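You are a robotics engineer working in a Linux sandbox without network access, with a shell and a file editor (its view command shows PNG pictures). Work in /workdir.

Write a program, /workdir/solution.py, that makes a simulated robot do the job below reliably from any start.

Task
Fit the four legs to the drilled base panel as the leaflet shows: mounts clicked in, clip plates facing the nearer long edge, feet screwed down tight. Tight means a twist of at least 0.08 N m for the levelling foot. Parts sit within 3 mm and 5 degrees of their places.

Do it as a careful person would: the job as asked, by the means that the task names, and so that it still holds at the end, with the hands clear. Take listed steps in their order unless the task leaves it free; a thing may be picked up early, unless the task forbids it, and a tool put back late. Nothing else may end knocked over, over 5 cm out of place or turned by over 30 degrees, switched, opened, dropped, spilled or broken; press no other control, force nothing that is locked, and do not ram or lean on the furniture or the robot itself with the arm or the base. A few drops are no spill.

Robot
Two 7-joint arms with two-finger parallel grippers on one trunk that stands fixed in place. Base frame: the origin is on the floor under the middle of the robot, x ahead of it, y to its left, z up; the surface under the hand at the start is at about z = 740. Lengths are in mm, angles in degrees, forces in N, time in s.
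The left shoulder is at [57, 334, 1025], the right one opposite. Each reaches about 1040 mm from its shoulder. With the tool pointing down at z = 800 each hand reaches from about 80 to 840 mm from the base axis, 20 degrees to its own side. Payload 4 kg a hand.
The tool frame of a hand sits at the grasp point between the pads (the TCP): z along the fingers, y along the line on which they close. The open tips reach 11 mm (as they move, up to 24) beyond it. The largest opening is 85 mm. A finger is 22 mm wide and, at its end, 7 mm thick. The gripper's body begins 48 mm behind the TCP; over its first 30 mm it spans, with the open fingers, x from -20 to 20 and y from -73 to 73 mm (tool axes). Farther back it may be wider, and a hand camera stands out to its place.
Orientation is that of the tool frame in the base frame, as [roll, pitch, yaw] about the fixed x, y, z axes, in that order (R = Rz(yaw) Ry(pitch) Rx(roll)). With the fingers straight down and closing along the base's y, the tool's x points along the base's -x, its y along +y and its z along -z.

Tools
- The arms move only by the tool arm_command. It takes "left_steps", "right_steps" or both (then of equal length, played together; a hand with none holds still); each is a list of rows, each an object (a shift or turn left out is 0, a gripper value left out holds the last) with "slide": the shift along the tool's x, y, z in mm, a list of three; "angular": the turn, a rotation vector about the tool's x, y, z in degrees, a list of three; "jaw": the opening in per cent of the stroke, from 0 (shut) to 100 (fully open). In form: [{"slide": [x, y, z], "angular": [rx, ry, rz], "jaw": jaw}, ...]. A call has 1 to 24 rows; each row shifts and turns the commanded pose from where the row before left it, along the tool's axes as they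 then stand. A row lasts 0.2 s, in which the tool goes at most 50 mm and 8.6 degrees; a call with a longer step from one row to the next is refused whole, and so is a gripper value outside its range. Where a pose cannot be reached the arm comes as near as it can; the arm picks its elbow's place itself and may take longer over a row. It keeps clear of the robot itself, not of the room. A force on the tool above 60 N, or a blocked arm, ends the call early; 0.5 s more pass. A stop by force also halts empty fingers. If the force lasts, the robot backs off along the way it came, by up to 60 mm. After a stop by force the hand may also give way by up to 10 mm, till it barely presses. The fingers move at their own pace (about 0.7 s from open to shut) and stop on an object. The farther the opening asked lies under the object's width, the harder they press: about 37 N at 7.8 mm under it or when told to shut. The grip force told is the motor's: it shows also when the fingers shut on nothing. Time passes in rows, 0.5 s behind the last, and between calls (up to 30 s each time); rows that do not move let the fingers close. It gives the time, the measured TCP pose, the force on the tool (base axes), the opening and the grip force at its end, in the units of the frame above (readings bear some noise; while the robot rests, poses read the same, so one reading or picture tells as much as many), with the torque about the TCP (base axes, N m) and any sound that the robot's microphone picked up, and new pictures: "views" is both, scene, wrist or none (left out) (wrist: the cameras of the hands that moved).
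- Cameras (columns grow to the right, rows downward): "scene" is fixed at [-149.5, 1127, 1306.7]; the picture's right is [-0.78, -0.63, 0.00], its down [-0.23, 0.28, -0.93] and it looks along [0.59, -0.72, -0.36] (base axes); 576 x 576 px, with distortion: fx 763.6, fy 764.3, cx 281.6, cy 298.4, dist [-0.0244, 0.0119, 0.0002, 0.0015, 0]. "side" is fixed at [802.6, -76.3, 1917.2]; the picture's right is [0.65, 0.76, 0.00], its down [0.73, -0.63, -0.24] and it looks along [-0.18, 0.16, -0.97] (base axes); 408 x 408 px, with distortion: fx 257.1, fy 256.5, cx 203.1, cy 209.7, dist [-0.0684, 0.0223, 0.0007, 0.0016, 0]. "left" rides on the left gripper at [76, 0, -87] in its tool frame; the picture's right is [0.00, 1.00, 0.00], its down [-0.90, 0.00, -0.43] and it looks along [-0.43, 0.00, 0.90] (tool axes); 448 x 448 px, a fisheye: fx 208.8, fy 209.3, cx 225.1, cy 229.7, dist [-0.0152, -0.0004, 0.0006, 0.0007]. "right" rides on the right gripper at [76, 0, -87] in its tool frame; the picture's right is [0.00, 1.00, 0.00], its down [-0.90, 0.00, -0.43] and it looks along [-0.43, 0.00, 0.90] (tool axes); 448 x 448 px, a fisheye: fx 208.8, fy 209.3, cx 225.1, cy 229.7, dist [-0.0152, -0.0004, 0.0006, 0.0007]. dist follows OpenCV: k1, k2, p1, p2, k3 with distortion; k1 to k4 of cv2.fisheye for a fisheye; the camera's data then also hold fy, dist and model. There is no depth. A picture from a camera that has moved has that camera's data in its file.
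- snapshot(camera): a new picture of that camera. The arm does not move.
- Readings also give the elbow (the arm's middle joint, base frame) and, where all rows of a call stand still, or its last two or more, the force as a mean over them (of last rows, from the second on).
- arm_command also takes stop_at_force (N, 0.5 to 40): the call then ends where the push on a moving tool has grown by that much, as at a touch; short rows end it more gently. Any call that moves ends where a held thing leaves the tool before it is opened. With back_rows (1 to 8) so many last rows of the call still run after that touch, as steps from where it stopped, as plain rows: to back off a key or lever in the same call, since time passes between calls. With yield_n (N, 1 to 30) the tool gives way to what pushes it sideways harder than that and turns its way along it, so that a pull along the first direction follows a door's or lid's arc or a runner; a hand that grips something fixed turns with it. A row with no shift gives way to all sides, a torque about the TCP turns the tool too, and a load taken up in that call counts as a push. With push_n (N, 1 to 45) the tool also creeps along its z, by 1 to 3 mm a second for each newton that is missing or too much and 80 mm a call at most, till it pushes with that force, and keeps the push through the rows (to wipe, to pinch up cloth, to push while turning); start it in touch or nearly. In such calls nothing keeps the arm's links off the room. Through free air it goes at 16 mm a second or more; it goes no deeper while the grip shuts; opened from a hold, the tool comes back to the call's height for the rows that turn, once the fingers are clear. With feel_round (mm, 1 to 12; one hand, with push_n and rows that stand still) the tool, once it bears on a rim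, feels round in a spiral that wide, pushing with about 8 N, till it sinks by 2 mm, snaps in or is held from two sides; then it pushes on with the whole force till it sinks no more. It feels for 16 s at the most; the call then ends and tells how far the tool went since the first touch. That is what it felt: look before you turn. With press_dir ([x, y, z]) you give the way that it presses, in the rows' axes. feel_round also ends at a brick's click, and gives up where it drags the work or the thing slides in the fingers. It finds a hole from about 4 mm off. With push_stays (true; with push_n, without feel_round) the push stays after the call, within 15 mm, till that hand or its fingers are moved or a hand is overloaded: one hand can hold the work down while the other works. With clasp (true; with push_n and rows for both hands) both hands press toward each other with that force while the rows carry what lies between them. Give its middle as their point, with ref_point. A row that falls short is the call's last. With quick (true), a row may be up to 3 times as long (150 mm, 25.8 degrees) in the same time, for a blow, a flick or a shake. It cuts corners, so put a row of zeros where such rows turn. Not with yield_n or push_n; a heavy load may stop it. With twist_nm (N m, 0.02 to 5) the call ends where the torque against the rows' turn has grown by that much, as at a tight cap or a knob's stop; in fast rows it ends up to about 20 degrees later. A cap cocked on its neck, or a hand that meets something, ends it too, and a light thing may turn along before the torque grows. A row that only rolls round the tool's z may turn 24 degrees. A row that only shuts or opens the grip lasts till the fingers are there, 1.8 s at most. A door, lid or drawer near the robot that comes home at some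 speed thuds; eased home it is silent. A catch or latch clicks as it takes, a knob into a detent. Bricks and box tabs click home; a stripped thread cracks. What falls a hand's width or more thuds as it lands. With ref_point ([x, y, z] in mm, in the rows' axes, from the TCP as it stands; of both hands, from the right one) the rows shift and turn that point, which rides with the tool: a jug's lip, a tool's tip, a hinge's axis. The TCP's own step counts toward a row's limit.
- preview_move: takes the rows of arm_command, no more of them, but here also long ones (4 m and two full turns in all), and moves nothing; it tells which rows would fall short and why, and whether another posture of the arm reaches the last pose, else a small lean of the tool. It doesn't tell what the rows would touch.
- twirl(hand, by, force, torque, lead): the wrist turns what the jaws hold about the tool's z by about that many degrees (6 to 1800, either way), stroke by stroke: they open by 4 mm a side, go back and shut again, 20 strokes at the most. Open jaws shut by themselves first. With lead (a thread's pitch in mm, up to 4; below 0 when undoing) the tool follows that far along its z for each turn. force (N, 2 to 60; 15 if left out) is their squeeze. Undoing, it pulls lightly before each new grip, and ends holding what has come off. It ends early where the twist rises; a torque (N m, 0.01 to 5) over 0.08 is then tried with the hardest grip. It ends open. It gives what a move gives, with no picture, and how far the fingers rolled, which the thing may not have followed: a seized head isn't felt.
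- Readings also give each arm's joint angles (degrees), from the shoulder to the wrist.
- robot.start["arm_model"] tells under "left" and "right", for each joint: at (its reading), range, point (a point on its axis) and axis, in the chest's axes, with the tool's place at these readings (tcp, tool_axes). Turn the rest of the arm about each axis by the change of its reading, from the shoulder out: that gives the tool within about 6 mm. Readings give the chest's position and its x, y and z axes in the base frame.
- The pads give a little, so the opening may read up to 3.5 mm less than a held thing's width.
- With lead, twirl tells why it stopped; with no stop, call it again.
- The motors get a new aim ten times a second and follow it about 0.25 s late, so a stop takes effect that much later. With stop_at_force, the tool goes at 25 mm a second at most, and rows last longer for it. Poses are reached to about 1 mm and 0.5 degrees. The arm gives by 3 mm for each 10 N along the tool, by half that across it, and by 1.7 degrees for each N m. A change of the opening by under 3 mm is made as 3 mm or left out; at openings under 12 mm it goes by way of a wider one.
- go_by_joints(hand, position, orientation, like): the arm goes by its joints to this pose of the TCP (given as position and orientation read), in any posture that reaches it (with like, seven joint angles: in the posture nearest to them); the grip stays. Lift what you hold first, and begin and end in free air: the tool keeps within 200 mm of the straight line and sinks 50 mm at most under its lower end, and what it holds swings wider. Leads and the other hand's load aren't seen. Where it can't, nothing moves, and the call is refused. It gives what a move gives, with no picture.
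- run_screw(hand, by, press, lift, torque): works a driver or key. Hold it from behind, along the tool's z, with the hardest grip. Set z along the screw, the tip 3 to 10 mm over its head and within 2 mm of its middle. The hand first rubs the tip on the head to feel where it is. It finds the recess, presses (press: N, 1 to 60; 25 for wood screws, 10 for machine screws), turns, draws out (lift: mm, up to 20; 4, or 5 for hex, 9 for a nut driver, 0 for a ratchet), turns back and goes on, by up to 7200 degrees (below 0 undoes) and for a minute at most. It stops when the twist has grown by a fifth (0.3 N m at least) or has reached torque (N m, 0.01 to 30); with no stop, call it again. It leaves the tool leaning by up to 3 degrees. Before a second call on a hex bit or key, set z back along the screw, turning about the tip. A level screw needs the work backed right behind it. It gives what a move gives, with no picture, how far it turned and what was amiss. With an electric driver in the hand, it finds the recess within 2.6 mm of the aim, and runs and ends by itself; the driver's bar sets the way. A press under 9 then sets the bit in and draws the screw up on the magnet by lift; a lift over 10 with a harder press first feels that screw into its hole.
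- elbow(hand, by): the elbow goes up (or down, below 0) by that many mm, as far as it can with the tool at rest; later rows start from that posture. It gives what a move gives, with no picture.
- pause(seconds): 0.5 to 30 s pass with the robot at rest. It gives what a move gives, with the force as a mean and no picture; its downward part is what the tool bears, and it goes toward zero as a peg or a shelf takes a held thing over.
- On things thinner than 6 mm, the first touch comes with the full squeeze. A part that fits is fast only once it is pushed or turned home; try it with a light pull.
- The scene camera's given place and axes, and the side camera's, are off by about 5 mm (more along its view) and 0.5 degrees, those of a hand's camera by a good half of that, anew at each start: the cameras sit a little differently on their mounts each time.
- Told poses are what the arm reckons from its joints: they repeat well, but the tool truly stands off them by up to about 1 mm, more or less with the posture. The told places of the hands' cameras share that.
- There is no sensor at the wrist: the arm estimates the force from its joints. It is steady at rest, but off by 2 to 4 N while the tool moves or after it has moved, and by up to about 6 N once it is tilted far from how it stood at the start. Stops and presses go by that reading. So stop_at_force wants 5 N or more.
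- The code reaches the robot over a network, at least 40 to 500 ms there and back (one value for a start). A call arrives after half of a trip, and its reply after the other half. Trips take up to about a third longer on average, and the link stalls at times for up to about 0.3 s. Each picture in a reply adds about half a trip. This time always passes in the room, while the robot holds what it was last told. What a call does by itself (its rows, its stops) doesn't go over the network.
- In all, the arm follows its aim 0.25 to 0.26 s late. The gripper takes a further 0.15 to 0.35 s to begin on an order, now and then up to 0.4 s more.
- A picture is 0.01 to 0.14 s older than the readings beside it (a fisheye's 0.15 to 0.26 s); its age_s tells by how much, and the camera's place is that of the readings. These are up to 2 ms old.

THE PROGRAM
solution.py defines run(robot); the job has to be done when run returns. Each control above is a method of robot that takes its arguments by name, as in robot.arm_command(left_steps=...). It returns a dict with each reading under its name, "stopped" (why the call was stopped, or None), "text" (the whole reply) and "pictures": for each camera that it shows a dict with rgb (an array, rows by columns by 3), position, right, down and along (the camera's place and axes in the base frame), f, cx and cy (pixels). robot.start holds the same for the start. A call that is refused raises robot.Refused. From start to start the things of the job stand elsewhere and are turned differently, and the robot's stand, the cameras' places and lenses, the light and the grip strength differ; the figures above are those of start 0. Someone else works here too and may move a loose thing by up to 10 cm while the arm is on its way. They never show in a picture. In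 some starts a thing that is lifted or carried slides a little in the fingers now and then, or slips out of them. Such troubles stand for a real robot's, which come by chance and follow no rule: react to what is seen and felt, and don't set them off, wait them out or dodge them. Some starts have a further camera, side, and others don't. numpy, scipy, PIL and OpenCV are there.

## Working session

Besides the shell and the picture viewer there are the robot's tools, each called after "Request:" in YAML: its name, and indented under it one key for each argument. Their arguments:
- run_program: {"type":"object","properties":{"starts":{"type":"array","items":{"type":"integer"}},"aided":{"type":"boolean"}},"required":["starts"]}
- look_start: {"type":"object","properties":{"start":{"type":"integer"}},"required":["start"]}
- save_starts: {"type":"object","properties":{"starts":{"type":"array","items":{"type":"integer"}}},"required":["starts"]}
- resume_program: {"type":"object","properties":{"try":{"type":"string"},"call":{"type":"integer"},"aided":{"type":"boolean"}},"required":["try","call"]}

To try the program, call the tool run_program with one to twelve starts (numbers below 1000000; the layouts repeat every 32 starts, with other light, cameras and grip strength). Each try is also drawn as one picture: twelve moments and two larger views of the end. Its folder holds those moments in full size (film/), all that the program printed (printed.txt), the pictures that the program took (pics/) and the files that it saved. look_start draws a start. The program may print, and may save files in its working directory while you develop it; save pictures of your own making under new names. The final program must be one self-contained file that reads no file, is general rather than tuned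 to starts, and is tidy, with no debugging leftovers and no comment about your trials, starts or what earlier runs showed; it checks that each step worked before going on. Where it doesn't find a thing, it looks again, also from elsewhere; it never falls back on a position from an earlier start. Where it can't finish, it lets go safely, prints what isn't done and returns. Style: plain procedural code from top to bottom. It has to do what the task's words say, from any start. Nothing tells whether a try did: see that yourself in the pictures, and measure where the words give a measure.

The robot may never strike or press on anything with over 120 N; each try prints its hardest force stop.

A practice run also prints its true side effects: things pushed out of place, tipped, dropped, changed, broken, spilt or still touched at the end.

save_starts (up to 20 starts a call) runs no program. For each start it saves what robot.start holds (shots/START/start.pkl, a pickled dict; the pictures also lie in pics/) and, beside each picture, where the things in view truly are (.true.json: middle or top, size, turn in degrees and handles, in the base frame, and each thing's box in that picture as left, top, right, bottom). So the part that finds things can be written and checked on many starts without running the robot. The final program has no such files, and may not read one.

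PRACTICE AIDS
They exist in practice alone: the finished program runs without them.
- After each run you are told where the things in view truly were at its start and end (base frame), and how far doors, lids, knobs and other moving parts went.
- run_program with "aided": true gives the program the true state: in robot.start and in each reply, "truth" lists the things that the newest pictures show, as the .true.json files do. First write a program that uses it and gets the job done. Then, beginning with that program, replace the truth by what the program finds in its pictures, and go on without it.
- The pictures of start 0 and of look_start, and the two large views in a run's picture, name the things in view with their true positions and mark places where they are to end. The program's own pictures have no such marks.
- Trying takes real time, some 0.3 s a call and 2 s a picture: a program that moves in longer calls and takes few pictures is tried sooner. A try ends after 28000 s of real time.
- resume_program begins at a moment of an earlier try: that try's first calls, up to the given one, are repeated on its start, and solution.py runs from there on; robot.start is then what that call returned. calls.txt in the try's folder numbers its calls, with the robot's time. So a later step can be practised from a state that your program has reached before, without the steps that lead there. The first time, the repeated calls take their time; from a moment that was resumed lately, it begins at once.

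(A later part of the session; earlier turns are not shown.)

Request:
run_program:
  starts: [1000,1001,1002,1003,1004,1005,1006,1007,1008,1009,1010,1011]

```text
start 1000: the program ran to its end; ended at 1417 s after 463 calls; force stops 0; side effects: none; picture: runs/028_start1000/film.png
truly, at the start (base frame, mm): leg tube middle [732.0, 411.0, 782.0], turned -144.0 degrees; kickboard clip middle [466.0, 472.0, 748.0], turned 71.0 degrees; leg tube middle [738.0, -171.0, 782.0], turned 68.0 degrees; kickboard clip middle [499.0, -368.0, 748.0], turned -82.0 degrees; leg tube middle [560.0, 355.0, 782.0], turned -14.0 degrees; kickboard clip middle [574.0, 480.0, 748.0], turned -129.0 degrees; leg tube middle [714.0, -310.0, 782.0], turned -8.0 degrees; kickboard clip middle [657.0, -199.0, 748.0], turned -34.0 degrees; leg mount middle [464.0, 353.0, 757.0], turned 139.0 degrees; levelling foot middle [734.0, 577.0, 755.0], turned -92.0 degrees; leg mount middle [463.0, -194.0, 757.0], turned -83.0 degrees; levelling foot middle [810.0, -253.0, 755.0], turned 145.0 degrees; leg mount middle [606.0, 595.0, 757.0], turned 157.0 degrees; levelling foot middle [637.0, 372.0, 755.0], turned 28.0 degrees; leg mount middle [559.0, -205.0, 757.0], turned -104.0 degrees; levelling foot middle [601.0, -380.0, 755.0], turned 159.0 degrees
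truly, at the end (base frame, mm): leg tube middle [693.0, 230.0, 804.0], turned 179.0 degrees; kickboard clip middle [699.0, 230.0, 789.0], turned 91.0 degrees; leg tube middle [693.0, -80.0, 804.0], turned 88.0 degrees; kickboard clip middle [511.0, -80.0, 789.0], turned -90.0 degrees; leg tube middle [517.0, 230.0, 804.0], turned 178.0 degrees; kickboard clip middle [511.0, 230.0, 789.0], turned -90.0 degrees; leg tube middle [517.0, -80.0, 804.0], turned 88.0 degrees; kickboard clip middle [700.0, -80.0, 789.0], turned 90.0 degrees; leg mount middle [517.0, 230.0, 764.0], turned -90.0 degrees; levelling foot middle [693.0, 230.0, 845.0], turned -19.0 degrees; leg mount middle [517.0, -80.0, 764.0], turned -90.0 degrees; levelling foot middle [693.0, -80.0, 845.0], turned 55.0 degrees; leg mount middle [693.0, 230.0, 764.0], turned 90.0 degrees; levelling foot middle [517.0, 230.0, 845.0], turned 148.0 degrees; leg mount middle [693.0, -80.0, 764.0], turned -90.0 degrees; levelling foot middle [517.0, -80.0, 845.0], turned 78.0 degrees
near right leg, clip: the part slipped out of the fingers
All four legs are fitted.

start 1001: the program ran to its end; ended at 2941 s after 983 calls; force stops 0; side effects: wl tube1 on the floor; wl clip1 on the floor; picture: runs/028_start1001/film.png
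truly, at the start (base frame, mm): leg tube middle [682.0, 357.0, 782.0], turned -87.0 degrees; kickboard clip middle [491.0, 446.0, 748.0], turned 72.0 degrees; leg tube middle [439.0, -498.0, 782.0], turned -14.0 degrees; kickboard clip middle [502.0, -400.0, 748.0], turned -96.0 degrees; leg tube middle [705.0, 274.0, 782.0], turned 34.0 degrees; kickboard clip middle [574.0, 419.0, 748.0], turned 86.0 degrees; leg tube middle [734.0, -388.0, 782.0], turned 71.0 degrees; kickboard clip middle [612.0, -376.0, 748.0], turned 100.0 degrees; leg mount middle [451.0, 312.0, 757.0], turned -83.0 degrees; levelling foot middle [785.0, 489.0, 755.0], turned -170.0 degrees; leg mount middle [463.0, -289.0, 757.0], turned -85.0 degrees; levelling foot middle [597.0, -290.0, 755.0], turned 105.0 degrees; leg mount middle [598.0, 321.0, 757.0], turned -171.0 degrees; levelling foot middle [830.0, 367.0, 755.0], turned 91.0 degrees; leg mount middle [640.0, -464.0, 757.0], turned 133.0 degrees; levelling foot middle [524.0, -485.0, 755.0], turned -97.0 degrees
truly, at the end (base frame, mm): leg tube middle [694.0, 181.0, 804.0], turned 178.0 degrees; kickboard clip middle [698.0, 186.0, 789.0], turned 151.0 degrees; leg tube middle [251.0, 441.0, 17.0], turned -83.0 degrees; kickboard clip middle [591.0, -430.0, 8.0], turned 0.0 degrees; leg tube middle [519.0, 181.0, 804.0], turned 90.0 degrees; kickboard clip middle [518.0, 187.0, 789.0], turned -175.0 degrees; leg tube middle [610.0, 165.0, 773.0], turned 78.0 degrees; kickboard clip middle [671.0, 97.0, 778.0], turned 97.0 degrees; leg mount middle [694.0, 181.0, 764.0], turned 90.0 degrees; levelling foot middle [519.0, 181.0, 845.0], turned -125.0 degrees; leg mount middle [694.0, -129.0, 764.0], turned -90.0 degrees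; levelling foot middle [531.0, 5.0, 771.0], turned 170.0 degrees; leg mount middle [518.0, 181.0, 764.0], turned 90.0 degrees; levelling foot middle [694.0, 181.0, 845.0], turned 147.0 degrees; leg mount middle [518.0, -129.0, 764.0], turned 90.0 degrees; levelling foot middle [518.0, -128.0, 780.0], turned -42.0 degrees
near left leg, mount: the fingers did not close on the mount
near left leg, foot: the part slipped out of the fingers
far left leg, foot: no foot was found that can be gripped
far left leg, foot: the seat for the foot was not seen
near right leg, foot: the seat for the foot was not seen
near right leg, foot: the seat for the foot was not seen
near right leg, foot: the seat for the foot was not seen
near right leg, foot: the seat for the foot was not seen
near right leg, foot: the seat for the foot was not seen
near right leg, foot: the seat for the foot was not seen
near right leg, foot: the seat for the foot was not seen
near right leg, foot: the seat for the foot was not seen
near right leg, foot: the seat for the foot was not seen
near right leg, foot: the seat for the foot was not seen
near right leg, foot: the seat for the foot was not seen
near right leg, foot: the foot could not be turned (the grip shut on nothing)
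Not done: foot of the near right leg, foot of the far right leg

start 1002: the program ran to its end; ended at 1305 s after 434 calls; force stops 0; side effects: none; picture: runs/028_start1002/film.png
truly, at the start (base frame, mm): leg tube middle [750.0, 340.0, 782.0], turned 3.0 degrees; kickboard clip middle [489.0, 456.0, 748.0], turned -101.0 degrees; leg tube middle [458.0, -485.0, 782.0], turned -30.0 degrees; kickboard clip middle [473.0, -400.0, 748.0], turned 144.0 degrees; leg tube middle [570.0, 502.0, 782.0], turned 41.0 degrees; kickboard clip middle [680.0, 451.0, 748.0], turned -90.0 degrees; leg tube middle [643.0, -289.0, 782.0], turned -94.0 degrees; kickboard clip middle [456.0, -239.0, 748.0], turned 81.0 degrees; leg mount middle [516.0, 333.0, 757.0], turned -29.0 degrees; levelling foot middle [650.0, 328.0, 755.0], turned -133.0 degrees; leg mount middle [556.0, -267.0, 757.0], turned -174.0 degrees; levelling foot middle [708.0, -443.0, 755.0], turned -97.0 degrees; leg mount middle [824.0, 314.0, 757.0], turned -79.0 degrees; levelling foot middle [774.0, 493.0, 755.0], turned 67.0 degrees; leg mount middle [586.0, -455.0, 757.0], turned -126.0 degrees; levelling foot middle [857.0, -378.0, 755.0], turned -73.0 degrees
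truly, at the end (base frame, mm): leg tube middle [693.0, 180.0, 804.0], turned -91.0 degrees; kickboard clip middle [700.0, 180.0, 789.0], turned 91.0 degrees; leg tube middle [517.0, -130.0, 804.0], turned 88.0 degrees; kickboard clip middle [700.0, -130.0, 789.0], turned 90.0 degrees; leg tube middle [517.0, 180.0, 804.0], turned -92.0 degrees; kickboard clip middle [511.0, 180.0, 789.0], turned -89.0 degrees; leg tube middle [693.0, -130.0, 804.0], turned -2.0 degrees; kickboard clip middle [511.0, -130.0, 789.0], turned -91.0 degrees; leg mount middle [693.0, 180.0, 764.0], turned -90.0 degrees; levelling foot middle [517.0, 180.0, 845.0], turned -46.0 degrees; leg mount middle [517.0, -130.0, 764.0], turned 90.0 degrees; levelling foot middle [517.0, -130.0, 845.0], turned -170.0 degrees; leg mount middle [517.0, 180.0, 764.0], turned 90.0 degrees; levelling foot middle [693.0, 180.0, 845.0], turned 141.0 degrees; leg mount middle [693.0, -130.0, 764.0], turned -90.0 degrees; levelling foot middle [693.0, -130.0, 845.0], turned 133.0 degrees
far right leg, mount: the fingers did not close on the mount
All four legs are fitted.

start 1003: the program ran to its end; ended at 1268 s after 426 calls; force stops 0; side effects: none; picture: runs/028_start1003/film.png
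truly, at the start (base frame, mm): leg tube middle [643.0, 383.0, 782.0], turned -158.0 degrees; kickboard clip middle [453.0, 385.0, 748.0], turned -95.0 degrees; leg tube middle [743.0, -346.0, 782.0], turned 69.0 degrees; kickboard clip middle [456.0, -378.0, 748.0], turned -80.0 degrees; leg tube middle [683.0, 297.0, 782.0], turned -29.0 degrees; kickboard clip middle [470.0, 283.0, 748.0], turned -84.0 degrees; leg tube middle [686.0, -290.0, 782.0], turned 99.0 degrees; kickboard clip middle [543.0, -385.0, 748.0], turned 105.0 degrees; leg mount middle [475.0, 517.0, 757.0], turned -161.0 degrees; levelling foot middle [882.0, 307.0, 755.0], turned 179.0 degrees; leg mount middle [463.0, -260.0, 757.0], turned -75.0 degrees; levelling foot middle [659.0, -364.0, 755.0], turned 133.0 degrees; leg mount middle [762.0, 340.0, 757.0], turned 103.0 degrees; levelling foot middle [560.0, 397.0, 755.0], turned -3.0 degrees; leg mount middle [568.0, -283.0, 757.0], turned -81.0 degrees; levelling foot middle [860.0, -294.0, 755.0], turned 169.0 degrees
truly, at the end (base frame, mm): leg tube middle [693.0, 180.0, 804.0], turned 88.0 degrees; kickboard clip middle [699.0, 180.0, 789.0], turned 91.0 degrees; leg tube middle [693.0, -130.0, 804.0], turned 178.0 degrees; kickboard clip middle [511.0, -130.0, 789.0], turned -90.0 degrees; leg tube middle [517.0, 180.0, 804.0], turned -92.0 degrees; kickboard clip middle [511.0, 180.0, 789.0], turned -90.0 degrees; leg tube middle [517.0, -130.0, 804.0], turned -92.0 degrees; kickboard clip middle [699.0, -130.0, 789.0], turned 91.0 degrees; leg mount middle [693.0, 180.0, 764.0], turned -90.0 degrees; levelling foot middle [693.0, 180.0, 845.0], turned -109.0 degrees; leg mount middle [517.0, -130.0, 764.0], turned 90.0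 degrees; levelling foot middle [517.0, -130.0, 845.0], turned 43.0 degrees; leg mount middle [517.0, 180.0, 764.0], turned -90.0 degrees; levelling foot middle [517.0, 180.0, 845.0], turned 73.0 degrees; leg mount middle [693.0, -130.0, 764.0], turned -90.0 degrees; levelling foot middle [693.0, -130.0, 845.0], turned 22.0 degrees
All four legs are fitted.

start 1004: the program ran to its end; ended at 1442 s after 476 calls; force stops 0; side effects: none; picture: runs/028_start1004/film.png
truly, at the start (base frame, mm): leg tube middle [575.0, 395.0, 782.0], turned 94.0 degrees; kickboard clip middle [461.0, 403.0, 748.0], turned -115.0 degrees; leg tube middle [578.0, -361.0, 782.0], turned -154.0 degrees; kickboard clip middle [469.0, -376.0, 748.0], turned 76.0 degrees; leg tube middle [624.0, 300.0, 782.0], turned -56.0 degrees; kickboard clip middle [701.0, 386.0, 748.0], turned -60.0 degrees; leg tube middle [690.0, -452.0, 782.0], turned 12.0 degrees; kickboard clip middle [621.0, -262.0, 748.0], turned 34.0 degrees; leg mount middle [516.0, 311.0, 757.0], turned -15.0 degrees; levelling foot middle [511.0, 498.0, 755.0], turned -9.0 degrees; leg mount middle [513.0, -283.0, 757.0], turned -95.0 degrees; levelling foot middle [868.0, -262.0, 755.0], turned -92.0 degrees; leg mount middle [807.0, 380.0, 757.0], turned 97.0 degrees; levelling foot middle [703.0, 517.0, 755.0], turned 150.0 degrees; leg mount middle [825.0, -418.0, 757.0], turned -136.0 degrees; levelling foot middle [763.0, -287.0, 755.0], turned -96.0 degrees
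truly, at the end (base frame, mm): leg tube middle [518.0, 180.0, 804.0], turned -2.0 degrees; kickboard clip middle [511.0, 180.0, 789.0], turned -89.0 degrees; leg tube middle [518.0, -130.0, 804.0], turned -2.0 degrees; kickboard clip middle [700.0, -130.0, 789.0], turned 91.0 degrees; leg tube middle [693.0, 180.0, 804.0], turned -92.0 degrees; kickboard clip middle [700.0, 180.0, 789.0], turned 90.0 degrees; leg tube middle [694.0, -130.0, 804.0], turned 88.0 degrees; kickboard clip middle [511.0, -130.0, 789.0], turned 90.0 degrees; leg mount middle [694.0, 180.0, 764.0], turned 90.0 degrees; levelling foot middle [518.0, 180.0, 845.0], turned 18.0 degrees; leg mount middle [694.0, -130.0, 764.0], turned -90.0 degrees; levelling foot middle [694.0, -130.0, 845.0], turned 115.0 degrees; leg mount middle [518.0, 180.0, 764.0], turned -90.0 degrees; levelling foot middle [693.0, 180.0, 845.0], turned -89.0 degrees; leg mount middle [518.0, -130.0, 764.0], turned 90.0 degrees; levelling foot middle [518.0, -130.0, 845.0], turned -169.0 degrees
near right leg, clip: the part slipped out of the fingers
All four legs are fitted.

start 1005: the program ran to its end; ended at 1619 s after 520 calls; force stops 0; side effects: none; picture: runs/028_start1005/film.png
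truly, at the start (base frame, mm): leg tube middle [458.0, 626.0, 782.0], turned 171.0 degrees; kickboard clip middle [482.0, 552.0, 748.0], turned -91.0 degrees; leg tube middle [468.0, -339.0, 782.0], turned 115.0 degrees; kickboard clip middle [484.0, -260.0, 748.0], turned -72.0 degrees; leg tube middle [584.0, 397.0, 782.0], turned -165.0 degrees; kickboard clip middle [571.0, 485.0, 748.0], turned 84.0 degrees; leg tube middle [664.0, -334.0, 782.0], turned -116.0 degrees; kickboard clip middle [630.0, -271.0, 748.0], turned 90.0 degrees; leg mount middle [485.0, 435.0, 757.0], turned 46.0 degrees; levelling foot middle [663.0, 395.0, 755.0], turned -111.0 degrees; leg mount middle [476.0, -169.0, 757.0], turned 22.0 degrees; levelling foot middle [722.0, -157.0, 755.0], turned -156.0 degrees; leg mount middle [775.0, 520.0, 757.0], turned -123.0 degrees; levelling foot middle [761.0, 417.0, 755.0], turned -148.0 degrees; leg mount middle [590.0, -194.0, 757.0], turned 11.0 degrees; levelling foot middle [847.0, -184.0, 755.0], turned 132.0 degrees
truly, at the end (base frame, mm): leg tube middle [692.0, 281.0, 804.0], turned 90.0 degrees; kickboard clip middle [698.0, 281.0, 789.0], turned 92.0 degrees; leg tube middle [518.0, -30.0, 804.0], turned -92.0 degrees; kickboard clip middle [511.0, -30.0, 789.0], turned -92.0 degrees; leg tube middle [516.0, 280.0, 804.0], turned 89.0 degrees; kickboard clip middle [510.0, 280.0, 789.0], turned -90.0 degrees; leg tube middle [694.0, -29.0, 804.0], turned -92.0 degrees; kickboard clip middle [700.0, -29.0, 789.0], turned 92.0 degrees; leg mount middle [692.0, 281.0, 764.0], turned 90.0 degrees; levelling foot middle [516.0, 280.0, 845.0], turned -141.0 degrees; leg mount middle [694.0, -29.0, 764.0], turned -90.0 degrees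; levelling foot middle [518.0, -30.0, 845.0], turned -157.0 degrees; leg mount middle [516.0, 280.0, 764.0], turned 90.0 degrees; levelling foot middle [692.0, 281.0, 845.0], turned -116.0 degrees; leg mount middle [518.0, -30.0, 764.0], turned 90.0 degrees; levelling foot middle [694.0, -29.0, 845.0], turned -6.0 degrees
near left leg, mount: the fingers did not close on the mount
far left leg, clip: the part slipped out of the fingers
far left leg, foot: the foot slid in the fingers
All four legs are fitted.

start 1006: the program ran to its end; ended at 1367 s after 452 calls; force stops 0; side effects: none; picture: runs/028_start1006/film.png
truly, at the start (base frame, mm): leg tube middle [426.0, 205.0, 782.0], turned -156.0 degrees; kickboard clip middle [517.0, 610.0, 748.0], turned -176.0 degrees; leg tube middle [800.0, -368.0, 782.0], turned 96.0 degrees; kickboard clip middle [461.0, -312.0, 748.0], turned -87.0 degrees; leg tube middle [855.0, 514.0, 782.0], turned -29.0 degrees; kickboard clip middle [559.0, 518.0, 748.0], turned -166.0 degrees; leg tube middle [569.0, -128.0, 782.0], turned 59.0 degrees; kickboard clip middle [617.0, -246.0, 748.0], turned 94.0 degrees; leg mount middle [475.0, 465.0, 757.0], turned -101.0 degrees; levelling foot middle [721.0, 430.0, 755.0], turned 1.0 degrees; leg mount middle [450.0, -171.0, 757.0], turned -88.0 degrees; levelling foot middle [648.0, -364.0, 755.0], turned -170.0 degrees; leg mount middle [558.0, 428.0, 757.0], turned -105.0 degrees; levelling foot middle [628.0, 613.0, 755.0], turned 87.0 degrees; leg mount middle [553.0, -361.0, 757.0], turned -175.0 degrees; levelling foot middle [822.0, -181.0, 755.0], turned -65.0 degrees
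truly, at the end (base frame, mm): leg tube middle [517.0, 280.0, 804.0], turned 88.0 degrees; kickboard clip middle [511.0, 280.0, 789.0], turned -90.0 degrees; leg tube middle [694.0, -30.0, 804.0], turned 88.0 degrees; kickboard clip middle [511.0, -30.0, 789.0], turned -90.0 degrees; leg tube middle [693.0, 280.0, 804.0], turned -91.0 degrees; kickboard clip middle [700.0, 280.0, 789.0], turned 89.0 degrees; leg tube middle [518.0, -30.0, 804.0], turned 178.0 degrees; kickboard clip middle [700.0, -30.0, 789.0], turned 91.0 degrees; leg mount middle [693.0, 280.0, 764.0], turned -90.0 degrees; levelling foot middle [693.0, 280.0, 845.0], turned 70.0 degrees; leg mount middle [694.0, -30.0, 764.0], turned -90.0 degrees; levelling foot middle [518.0, -30.0, 845.0], turned 131.0 degrees; leg mount middle [517.0, 280.0, 764.0], turned 90.0 degrees; levelling foot middle [517.0, 280.0, 845.0], turned 149.0 degrees; leg mount middle [518.0, -30.0, 764.0], turned 90.0 degrees; levelling foot middle [694.0, -30.0, 845.0], turned 156.0 degrees
far right leg, clip: the part slipped out of the fingers
All four legs are fitted.

start 1007: the program ran to its end; ended at 1445 s after 510 calls; force stops 0; side effects: none; picture: runs/028_start1007/film.png
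truly, at the start (base frame, mm): leg tube middle [426.0, 176.0, 782.0], turned -31.0 degrees; kickboard clip middle [477.0, 505.0, 748.0], turned -8.0 degrees; leg tube middle [533.0, -447.0, 782.0], turned 170.0 degrees; kickboard clip middle [471.0, -349.0, 748.0], turned -83.0 degrees; leg tube middle [758.0, 404.0, 782.0], turned 121.0 degrees; kickboard clip middle [526.0, 417.0, 748.0], turned 82.0 degrees; leg tube middle [734.0, -231.0, 782.0], turned 167.0 degrees; kickboard clip middle [607.0, -383.0, 748.0], turned 78.0 degrees; leg mount middle [474.0, 329.0, 757.0], turned -131.0 degrees; levelling foot middle [726.0, 325.0, 755.0], turned -37.0 degrees; leg mount middle [488.0, -256.0, 757.0], turned -91.0 degrees; levelling foot middle [713.0, -419.0, 755.0], turned 58.0 degrees; leg mount middle [609.0, 313.0, 757.0], turned -99.0 degrees; levelling foot middle [651.0, 555.0, 755.0], turned -157.0 degrees; leg mount middle [642.0, -275.0, 757.0], turned -16.0 degrees; levelling foot middle [840.0, -334.0, 755.0], turned 20.0 degrees
truly, at the end (base frame, mm): leg tube middle [518.0, 180.0, 804.0], turned 178.0 degrees; kickboard clip middle [700.0, 179.0, 789.0], turned 89.0 degrees; leg tube middle [517.0, -130.0, 804.0], turned -92.0 degrees; kickboard clip middle [511.0, -130.0, 789.0], turned -89.0 degrees; leg tube middle [694.0, 180.0, 804.0], turned -2.0 degrees; kickboard clip middle [512.0, 180.0, 789.0], turned -89.0 degrees; leg tube middle [693.0, -130.0, 804.0], turned -92.0 degrees; kickboard clip middle [700.0, -130.0, 789.0], turned 91.0 degrees; leg mount middle [694.0, 180.0, 764.0], turned -90.0 degrees; levelling foot middle [518.0, 180.0, 845.0], turned -9.0 degrees; leg mount middle [517.0, -130.0, 764.0], turned 90.0 degrees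; levelling foot middle [517.0, -130.0, 845.0], turned -3.0 degrees; leg mount middle [518.0, 180.0, 764.0], turned 90.0 degrees; levelling foot middle [694.0, 180.0, 845.0], turned -157.0 degrees; leg mount middle [693.0, -130.0, 764.0], turned -90.0 degrees; levelling foot middle [693.0, -130.0, 845.0], turned -107.0 degrees
far right leg, clip: the fingers did not close on the clip
near right leg, clip: the part slipped out of the fingers
near left leg, foot: the part slipped out of the fingers
All four legs are fitted.

start 1008: the program ran to its end; ended at 1323 s after 430 calls; force stops 0; side effects: none; picture: runs/028_start1008/film.png
truly, at the start (base frame, mm): leg tube middle [635.0, 274.0, 782.0], turned 82.0 degrees; kickboard clip middle [491.0, 339.0, 748.0], turned -72.0 degrees; leg tube middle [738.0, -409.0, 782.0], turned -147.0 degrees; kickboard clip middle [449.0, -412.0, 748.0], turned -79.0 degrees; leg tube middle [640.0, 384.0, 782.0], turned 3.0 degrees; kickboard clip middle [576.0, 359.0, 748.0], turned 81.0 degrees; leg tube middle [605.0, -487.0, 782.0], turned 19.0 degrees; kickboard clip middle [654.0, -318.0, 748.0], turned 53.0 degrees; leg mount middle [489.0, 242.0, 757.0], turned 155.0 degrees; levelling foot middle [709.0, 271.0, 755.0], turned 48.0 degrees; leg mount middle [463.0, -311.0, 757.0], turned 46.0 degrees; levelling foot middle [774.0, -543.0, 755.0], turned 92.0 degrees; leg mount middle [730.0, 476.0, 757.0], turned 85.0 degrees; levelling foot middle [504.0, 465.0, 755.0], turned -121.0 degrees; leg mount middle [563.0, -302.0, 757.0], turned 162.0 degrees; levelling foot middle [878.0, -338.0, 755.0], turned 82.0 degrees
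truly, at the end (base frame, mm): leg tube middle [693.0, 130.0, 804.0], turned -2.0 degrees; kickboard clip middle [511.0, 130.0, 789.0], turned -88.0 degrees; leg tube middle [693.0, -180.0, 804.0], turned -92.0 degrees; kickboard clip middle [511.0, -180.0, 789.0], turned -90.0 degrees; leg tube middle [517.0, 130.0, 804.0], turned 178.0 degrees; kickboard clip middle [700.0, 130.0, 789.0], turned 91.0 degrees; leg tube middle [517.0, -180.0, 804.0], turned 178.0 degrees; kickboard clip middle [699.0, -181.0, 789.0], turned 90.0 degrees; leg mount middle [517.0, 130.0, 764.0], turned 90.0 degrees; levelling foot middle [693.0, 130.0, 845.0], turned 91.0 degrees; leg mount middle [693.0, -180.0, 764.0], turned -90.0 degrees; levelling foot middle [517.0, -180.0, 845.0], turned 59.0 degrees; leg mount middle [693.0, 130.0, 764.0], turned 90.0 degrees; levelling foot middle [517.0, 130.0, 845.0], turned -94.0 degrees; leg mount middle [517.0, -180.0, 764.0], turned 90.0 degrees; levelling foot middle [693.0, -180.0, 845.0], turned 20.0 degrees
All four legs are fitted.

start 1009: the program ran to its end; ended at 1264 s after 426 calls; force stops 0; side effects: none; picture: runs/028_start1009/film.png
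truly, at the start (base frame, mm): leg tube middle [686.0, 321.0, 782.0], turned -65.0 degrees; kickboard clip middle [475.0, 520.0, 748.0], turned -118.0 degrees; leg tube middle [557.0, -218.0, 782.0], turned -180.0 degrees; kickboard clip middle [497.0, -356.0, 748.0], turned -180.0 degrees; leg tube middle [747.0, 463.0, 782.0], turned 29.0 degrees; kickboard clip middle [649.0, 500.0, 748.0], turned -14.0 degrees; leg tube middle [847.0, -136.0, 782.0], turned 160.0 degrees; kickboard clip middle [578.0, -284.0, 748.0], turned 89.0 degrees; leg mount middle [460.0, 346.0, 757.0], turned -68.0 degrees; levelling foot middle [672.0, 420.0, 755.0], turned 96.0 degrees; leg mount middle [459.0, -224.0, 757.0], turned 109.0 degrees; levelling foot middle [765.0, -403.0, 755.0], turned -76.0 degrees; leg mount middle [578.0, 386.0, 757.0], turned -96.0 degrees; levelling foot middle [821.0, 548.0, 755.0], turned -46.0 degrees; leg mount middle [575.0, -379.0, 757.0], turned -175.0 degrees; levelling foot middle [786.0, -237.0, 755.0], turned -161.0 degrees
truly, at the end (base frame, mm): leg tube middle [517.0, 230.0, 804.0], turned 178.0 degrees; kickboard clip middle [511.0, 230.0, 789.0], turned -90.0 degrees; leg tube middle [517.0, -80.0, 804.0], turned -92.0 degrees; kickboard clip middle [511.0, -80.0, 789.0], turned -92.0 degrees; leg tube middle [693.0, 230.0, 804.0], turned -92.0 degrees; kickboard clip middle [699.0, 230.0, 789.0], turned 89.0 degrees; leg tube middle [693.0, -80.0, 804.0], turned 178.0 degrees; kickboard clip middle [699.0, -80.0, 789.0], turned 90.0 degrees; leg mount middle [693.0, 230.0, 764.0], turned 90.0 degrees; levelling foot middle [517.0, 230.0, 845.0], turned 142.0 degrees; leg mount middle [693.0, -80.0, 764.0], turned 90.0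 degrees; levelling foot middle [517.0, -80.0, 845.0], turned -149.0 degrees; leg mount middle [517.0, 230.0, 764.0], turned -90.0 degrees; levelling foot middle [693.0, 230.0, 845.0], turned 30.0 degrees; leg mount middle [517.0, -80.0, 764.0], turned -90.0 degrees; levelling foot middle [693.0, -80.0, 845.0], turned 78.0 degrees
All four legs are fitted.

start 1010: the program ran to its end; ended at 1420 s after 414 calls; force stops 0; side effects: none; picture: runs/028_start1010/film.png
truly, at the start (base frame, mm): leg tube middle [892.0, 363.0, 782.0], turned 95.0 degrees; kickboard clip middle [495.0, 601.0, 748.0], turned -56.0 degrees; leg tube middle [597.0, -150.0, 782.0], turned -4.0 degrees; kickboard clip middle [463.0, -308.0, 748.0], turned -118.0 degrees; leg tube middle [752.0, 438.0, 782.0], turned 110.0 degrees; kickboard clip middle [572.0, 514.0, 748.0], turned 85.0 degrees; leg tube middle [652.0, -176.0, 782.0], turned 105.0 degrees; kickboard clip middle [554.0, -272.0, 748.0], turned -107.0 degrees; leg mount middle [466.0, 458.0, 757.0], turned 121.0 degrees; levelling foot middle [866.0, 466.0, 755.0], turned 140.0 degrees; leg mount middle [480.0, -159.0, 757.0], turned -87.0 degrees; levelling foot middle [747.0, -174.0, 755.0], turned -49.0 degrees; leg mount middle [589.0, 409.0, 757.0], turned -81.0 degrees; levelling foot middle [675.0, 490.0, 755.0], turned 51.0 degrees; leg mount middle [759.0, -325.0, 757.0], turned 56.0 degrees; levelling foot middle [607.0, -377.0, 755.0], turned 47.0 degrees
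truly, at the end (base frame, mm): leg tube middle [693.0, 280.0, 804.0], turned -1.0 degrees; kickboard clip middle [511.0, 280.0, 789.0], turned -90.0 degrees; leg tube middle [693.0, -30.0, 804.0], turned -2.0 degrees; kickboard clip middle [511.0, -30.0, 789.0], turned -90.0 degrees; leg tube middle [517.0, 280.0, 804.0], turned -2.0 degrees; kickboard clip middle [699.0, 280.0, 789.0], turned 90.0 degrees; leg tube middle [517.0, -30.0, 804.0], turned -92.0 degrees; kickboard clip middle [699.0, -30.0, 789.0], turned 90.0 degrees; leg mount middle [693.0, 280.0, 764.0], turned 90.0 degrees; levelling foot middle [693.0, 280.0, 845.0], turned -135.0 degrees; leg mount middle [693.0, -30.0, 764.0], turned -90.0 degrees; levelling foot middle [693.0, -30.0, 845.0], turned 115.0 degrees; leg mount middle [517.0, 280.0, 764.0], turned 90.0 degrees; levelling foot middle [517.0, 280.0, 845.0], turned 143.0 degrees; leg mount middle [517.0, -30.0, 764.0], turned -90.0 degrees; levelling foot middle [517.0, -30.0, 845.0], turned -32.0 degrees
All four legs are fitted.

start 1011: the program ran to its end; ended at 1279 s after 417 calls; force stops 0; side effects: none; picture: runs/028_start1011/film.png
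truly, at the start (base frame, mm): leg tube middle [700.0, 355.0, 782.0], turned -46.0 degrees; kickboard clip middle [518.0, 539.0, 748.0], turned -41.0 degrees; leg tube middle [628.0, -429.0, 782.0], turned 112.0 degrees; kickboard clip middle [523.0, -388.0, 748.0], turned -145.0 degrees; leg tube middle [764.0, 366.0, 782.0], turned -107.0 degrees; kickboard clip middle [653.0, 470.0, 748.0], turned -121.0 degrees; leg tube middle [722.0, -316.0, 782.0], turned 16.0 degrees; kickboard clip middle [644.0, -330.0, 748.0], turned 88.0 degrees; leg mount middle [519.0, 366.0, 757.0], turned 42.0 degrees; levelling foot middle [606.0, 592.0, 755.0], turned -71.0 degrees; leg mount middle [493.0, -215.0, 757.0], turned 114.0 degrees; levelling foot middle [845.0, -169.0, 755.0], turned -85.0 degrees; leg mount middle [627.0, 345.0, 757.0], turned -92.0 degrees; levelling foot middle [791.0, 490.0, 755.0], turned 166.0 degrees; leg mount middle [590.0, -191.0, 757.0], turned 169.0 degrees; levelling foot middle [729.0, -197.0, 755.0], turned -158.0 degrees
truly, at the end (base frame, mm): leg tube middle [568.0, 230.0, 804.0], turned 178.0 degrees; kickboard clip middle [561.0, 230.0, 789.0], turned -90.0 degrees; leg tube middle [568.0, -80.0, 804.0], turned -92.0 degrees; kickboard clip middle [562.0, -80.0, 789.0], turned -89.0 degrees; leg tube middle [744.0, 230.0, 804.0], turned -92.0 degrees; kickboard clip middle [750.0, 230.0, 789.0], turned 90.0 degrees; leg tube middle [744.0, -80.0, 804.0], turned 0.0 degrees; kickboard clip middle [750.0, -80.0, 789.0], turned 90.0 degrees; leg mount middle [744.0, 230.0, 764.0], turned 90.0 degrees; levelling foot middle [568.0, 230.0, 845.0], turned -43.0 degrees; leg mount middle [744.0, -80.0, 764.0], turned 90.0 degrees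; levelling foot middle [744.0, -80.0, 845.0], turned 81.0 degrees; leg mount middle [568.0, 230.0, 764.0], turned 90.0 degrees; levelling foot middle [744.0, 230.0, 845.0], turned -60.0 degrees; leg mount middle [568.0, -80.0, 764.0], turned -90.0 degrees; levelling foot middle [568.0, -80.0, 845.0], turned -134.0 degrees
All four legs are fitted.
```

View /workdir/runs/028_start1001/film.png

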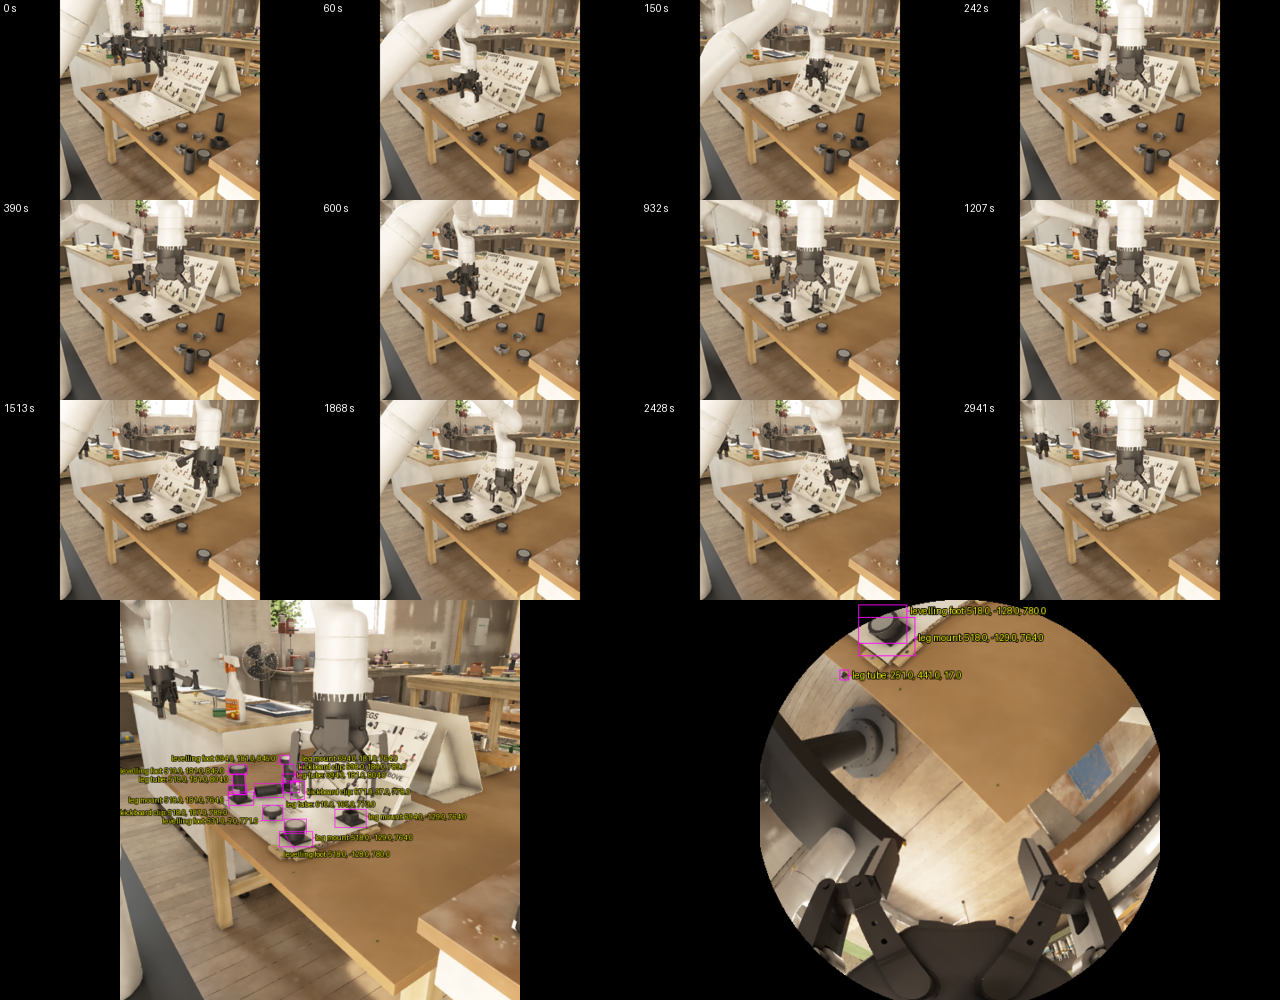

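```bash
cd /workdir; ls runs/028_start1001/film; ls runs/028_start1001/pics | wc -l; ls runs/028_start1001/pics | head -4; awk '$4!="arm_command"{printf "%s:%s:%s ", $1,int($2),substr($4,1,2)}' runs/028_start1001/calls.txt | cut -c1-2600
```

```text
00_0s.png
01_60s.png
02_150s.png
03_242s.png
04_390s.png
05_600s.png
06_932s.png
07_1207s.png
08_1513s.png
09_1868s.png
10_2428s.png
11_2941s.png
516
000_left.json
000_left.png
000_right.json
000_right.png
1:0:sn 2:0:sn 5:8:sn 7:11:sn 9:16:sn 11:21:sn 13:26:sn 15:30:sn 17:36:sn 19:39:sn 21:42:sn 24:52:sn 26:55:sn 28:60:sn 30:64:sn 32:69:sn 34:74:sn 36:79:sn 38:83:sn 40:86:sn 42:110:sn 48:124:sn 61:150:sn 63:154:sn 69:171:sn 82:201:sn 85:212:sn 92:230:sn 105:258:sn 107:262:sn 116:284:sn 119:293:sn 121:296:sn 124:304:sn 126:309:sn 128:315:sn 130:318:sn 133:332:sn 139:348:sn 152:375:sn 154:382:sn 160:396:sn 191:469:sn 205:502:sn 208:512:sn 214:525:sn 224:545:sn 227:554:sn 233:568:sn 248:600:sn 251:610:sn 257:624:sn 267:644:sn 269:648:sn 275:664:sn 285:685:sn 288:693:sn 294:709:sn 304:730:sn 307:739:sn 313:755:sn 324:780:sn 326:783:sn 333:803:sn 344:827:sn 347:840:sn 354:858:sn 360:870:sn 369:891:sn 372:900:sn 374:904:sn 377:911:sn 379:916:sn 381:923:sn 383:925:sn 385:932:sn 391:947:sn 395:1012:tw 396:1066:tw 406:1084:sn 409:1095:sn 416:1114:sn 422:1127:sn 428:1141:sn 432:1206:tw 433:1260:tw 446:1280:sn 448:1285:sn 450:1288:sn 453:1296:sn 455:1302:sn 457:1308:sn 459:1311:sn 461:1345:sn 463:1350:sn 465:1355:sn 468:1385:sn 470:1390:sn 472:1395:sn 475:1418:sn 477:1424:sn 479:1429:sn 482:1456:sn 484:1460:sn 487:1467:sn 489:1472:sn 491:1478:sn 493:1481:sn 497:1521:sn 500:1530:sn 502:1533:sn 505:1541:sn 507:1546:sn 509:1552:sn 511:1556:sn 514:1596:sn 516:1601:sn 518:1606:sn 521:1636:sn 523:1641:sn 525:1646:sn 528:1672:sn 530:1677:sn 532:1683:sn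 534:1704:sn 536:1707:sn 539:1715:sn 541:1720:sn 543:1726:sn 545:1729:sn 547:1764:sn 549:1769:sn 551:1774:sn 554:1804:sn 556:1809:sn 558:1814:sn 561:1835:sn 563:1840:sn 565:1846:sn 568:1868:sn 574:1885:sn 581:1903:sn 587:1919:sn 589:1924:sn 596:1938:sn 604:1964:tw 613:1978:sn 616:1987:sn 622:2004:sn 624:2009:sn 631:2022:sn 634:2031:sn 636:2035:sn 639:2043:sn 641:2048:sn 643:2054:sn 645:2057:sn 648:2068:sn 655:2086:sn 657:2092:sn 664:2106:sn 667:2115:sn 669:2119:sn 672:2127:sn 674:2132:sn 676:2138:sn 678:2141:sn 681:2151:sn 687:2166:sn 689:2171:sn 696:2186:sn 699:2195:sn 701:2198:sn 704:2206:sn 706:2211:sn 708:2217:sn 710:2220:sn 712:2228:sn 718:2244:sn 720:2248:sn 728:2267:sn 731:2276:sn 733:2280:sn 736:2288:sn 738:2293:sn 740:2299:sn 742:2302:sn 745:2312:sn 751:2326:sn 753:2331:sn 760:2346:sn 763:2355:sn 765:2359:sn 768:2367:sn 770:2372:sn 772:2378:sn 774:2381:sn 776:2389:sn 782:2403:sn 784:2408:sn 791:2421:sn 794:2430:sn 796:2433:sn 799:2441:sn 801:2446:sn 803:2453:sn 805:2456:sn 807:2464:sn 813:2480:sn 815:2484:sn 823:2503:sn 826:2513:sn 828:2516:sn 831:2524:sn 833:2529:sn 835:2536:sn 837:2539:sn 839:2546:sn 846:2566:sn 848:2570:sn 856:2591:sn 859:2600:sn 861:2603:sn 864:2611:sn 866:2616:sn 868:2622:sn 870:2625:sn 873:2637:
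```

```bash
cd /workdir && md5sum solution.py && ls runs/028_start1001 && ls runs/028_start1001/film && cat runs/028_start1001/printed.txt | head -50 && sed -n 380,470p runs/028_start1001/calls.txt | cut -c1-220
```

```text
f47daaea2e67d3f9726517e3f3a315cf  solution.py
calls.txt
film
film.png
pics
printed.txt
solution.py
00_0s.png
01_60s.png
02_150s.png
03_242s.png
04_390s.png
05_600s.png
06_932s.png
07_1207s.png
08_1513s.png
09_1868s.png
10_2428s.png
11_2941s.png
near left leg, mount: the fingers did not close on the mount
near left leg, foot: the part slipped out of the fingers
far left leg, foot: no foot was found that can be gripped
far left leg, foot: the seat for the foot was not seen
near right leg, foot: the seat for the foot was not seen
near right leg, foot: the seat for the foot was not seen
near right leg, foot: the seat for the foot was not seen
near right leg, foot: the seat for the foot was not seen
near right leg, foot: the seat for the foot was not seen
near right leg, foot: the seat for the foot was not seen
near right leg, foot: the seat for the foot was not seen
near right leg, foot: the seat for the foot was not seen
near right leg, foot: the seat for the foot was not seen
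near right leg, foot: the seat for the foot was not seen
near right leg, foot: the seat for the foot was not seen
near right leg, foot: the foot could not be turned (the grip shut on nothing)
Not done: foot of the near right leg, foot of the far right leg
380 922.6 s arm_command
381 923.0 s snapshot
382 925.6 s arm_command
383 925.9 s snapshot
384 932.3 s arm_command
385 932.7 s snapshot
386 934.5 s arm_command
387 935.7 s arm_command
388 940.3 s arm_command
389 942.4 s arm_command
390 947.2 s arm_command
391 947.6 s snapshot
392 950.1 s arm_command
393 951.8 s arm_command
394 954.2 s arm_command
395 1012.4 s twirl
396 1066.4 s twirl
397 1067.8 s arm_command
398 1069.5 s arm_command
399 1071.1 s arm_command
400 1072.8 s arm_command
401 1074.3 s arm_command
402 1075.9 s arm_command
403 1077.6 s arm_command
404 1078.6 s arm_command
405 1084.1 s arm_command
406 1084.5 s snapshot
407 1092.6 s arm_command
408 1095.5 s arm_command
409 1095.9 s snapshot
410 1097.6 s arm_command
411 1098.9 s arm_command
412 1104.1 s arm_command
413 1106.3 s arm_command
414 1112.2 s arm_command
415 1113.6 s arm_command
416 1114.0 s snapshot
417 1117.4 s arm_command
418 1119.3 s arm_command
419 1121.7 s arm_command
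420 1123.4 s arm_command
421 1127.1 s arm_command
422 1127.5 s snapshot
423 1129.2 s arm_command
424 1130.5 s arm_command
425 1135.1 s arm_command
426 1137.2 s arm_command
427 1141.2 s arm_command
428 1141.6 s snapshot
429 1144.0 s arm_command
430 1145.6 s arm_command
431 1148.1 s arm_command
432 1206.9 s twirl
433 1260.9 s twirl
434 1262.4 s arm_command
435 1264.0 s arm_command
436 1265.7 s arm_command
437 1267.4 s arm_command
438 1269.0 s arm_command
439 1270.7 s arm_command
440 1272.3 s arm_command
441 1274.1 s arm_command
442 1275.8 s arm_command
443 1277.2 s arm_command
444 1278.3 s arm_command
445 1280.6 s arm_command
446 1280.9 s snapshot
447 1284.9 s arm_command
448 1285.3 s snapshot
449 1288.5 s arm_command
450 1288.9 s snapshot
451 1294.8 s arm_command
452 1296.5 s arm_command
453 1296.8 s snapshot
454 1301.7 s arm_command
455 1302.0 s snapshot
456 1307.7 s arm_command
457 1308.1 s snapshot
458 1310.7 s arm_command
459 1311.1 s snapshot
460 1345.1 s arm_command
461 1345.5 s snapshot
462 1350.3 s arm_command
463 1350.7 s snapshot
464 1355.5 s arm_command
465 1355.9 s snapshot
466 1382.2 s arm_command
467 1385.0 s arm_command
468 1385.4 s snapshot
469 1390.3 s arm_command
470 1390.7 s snapshot
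```

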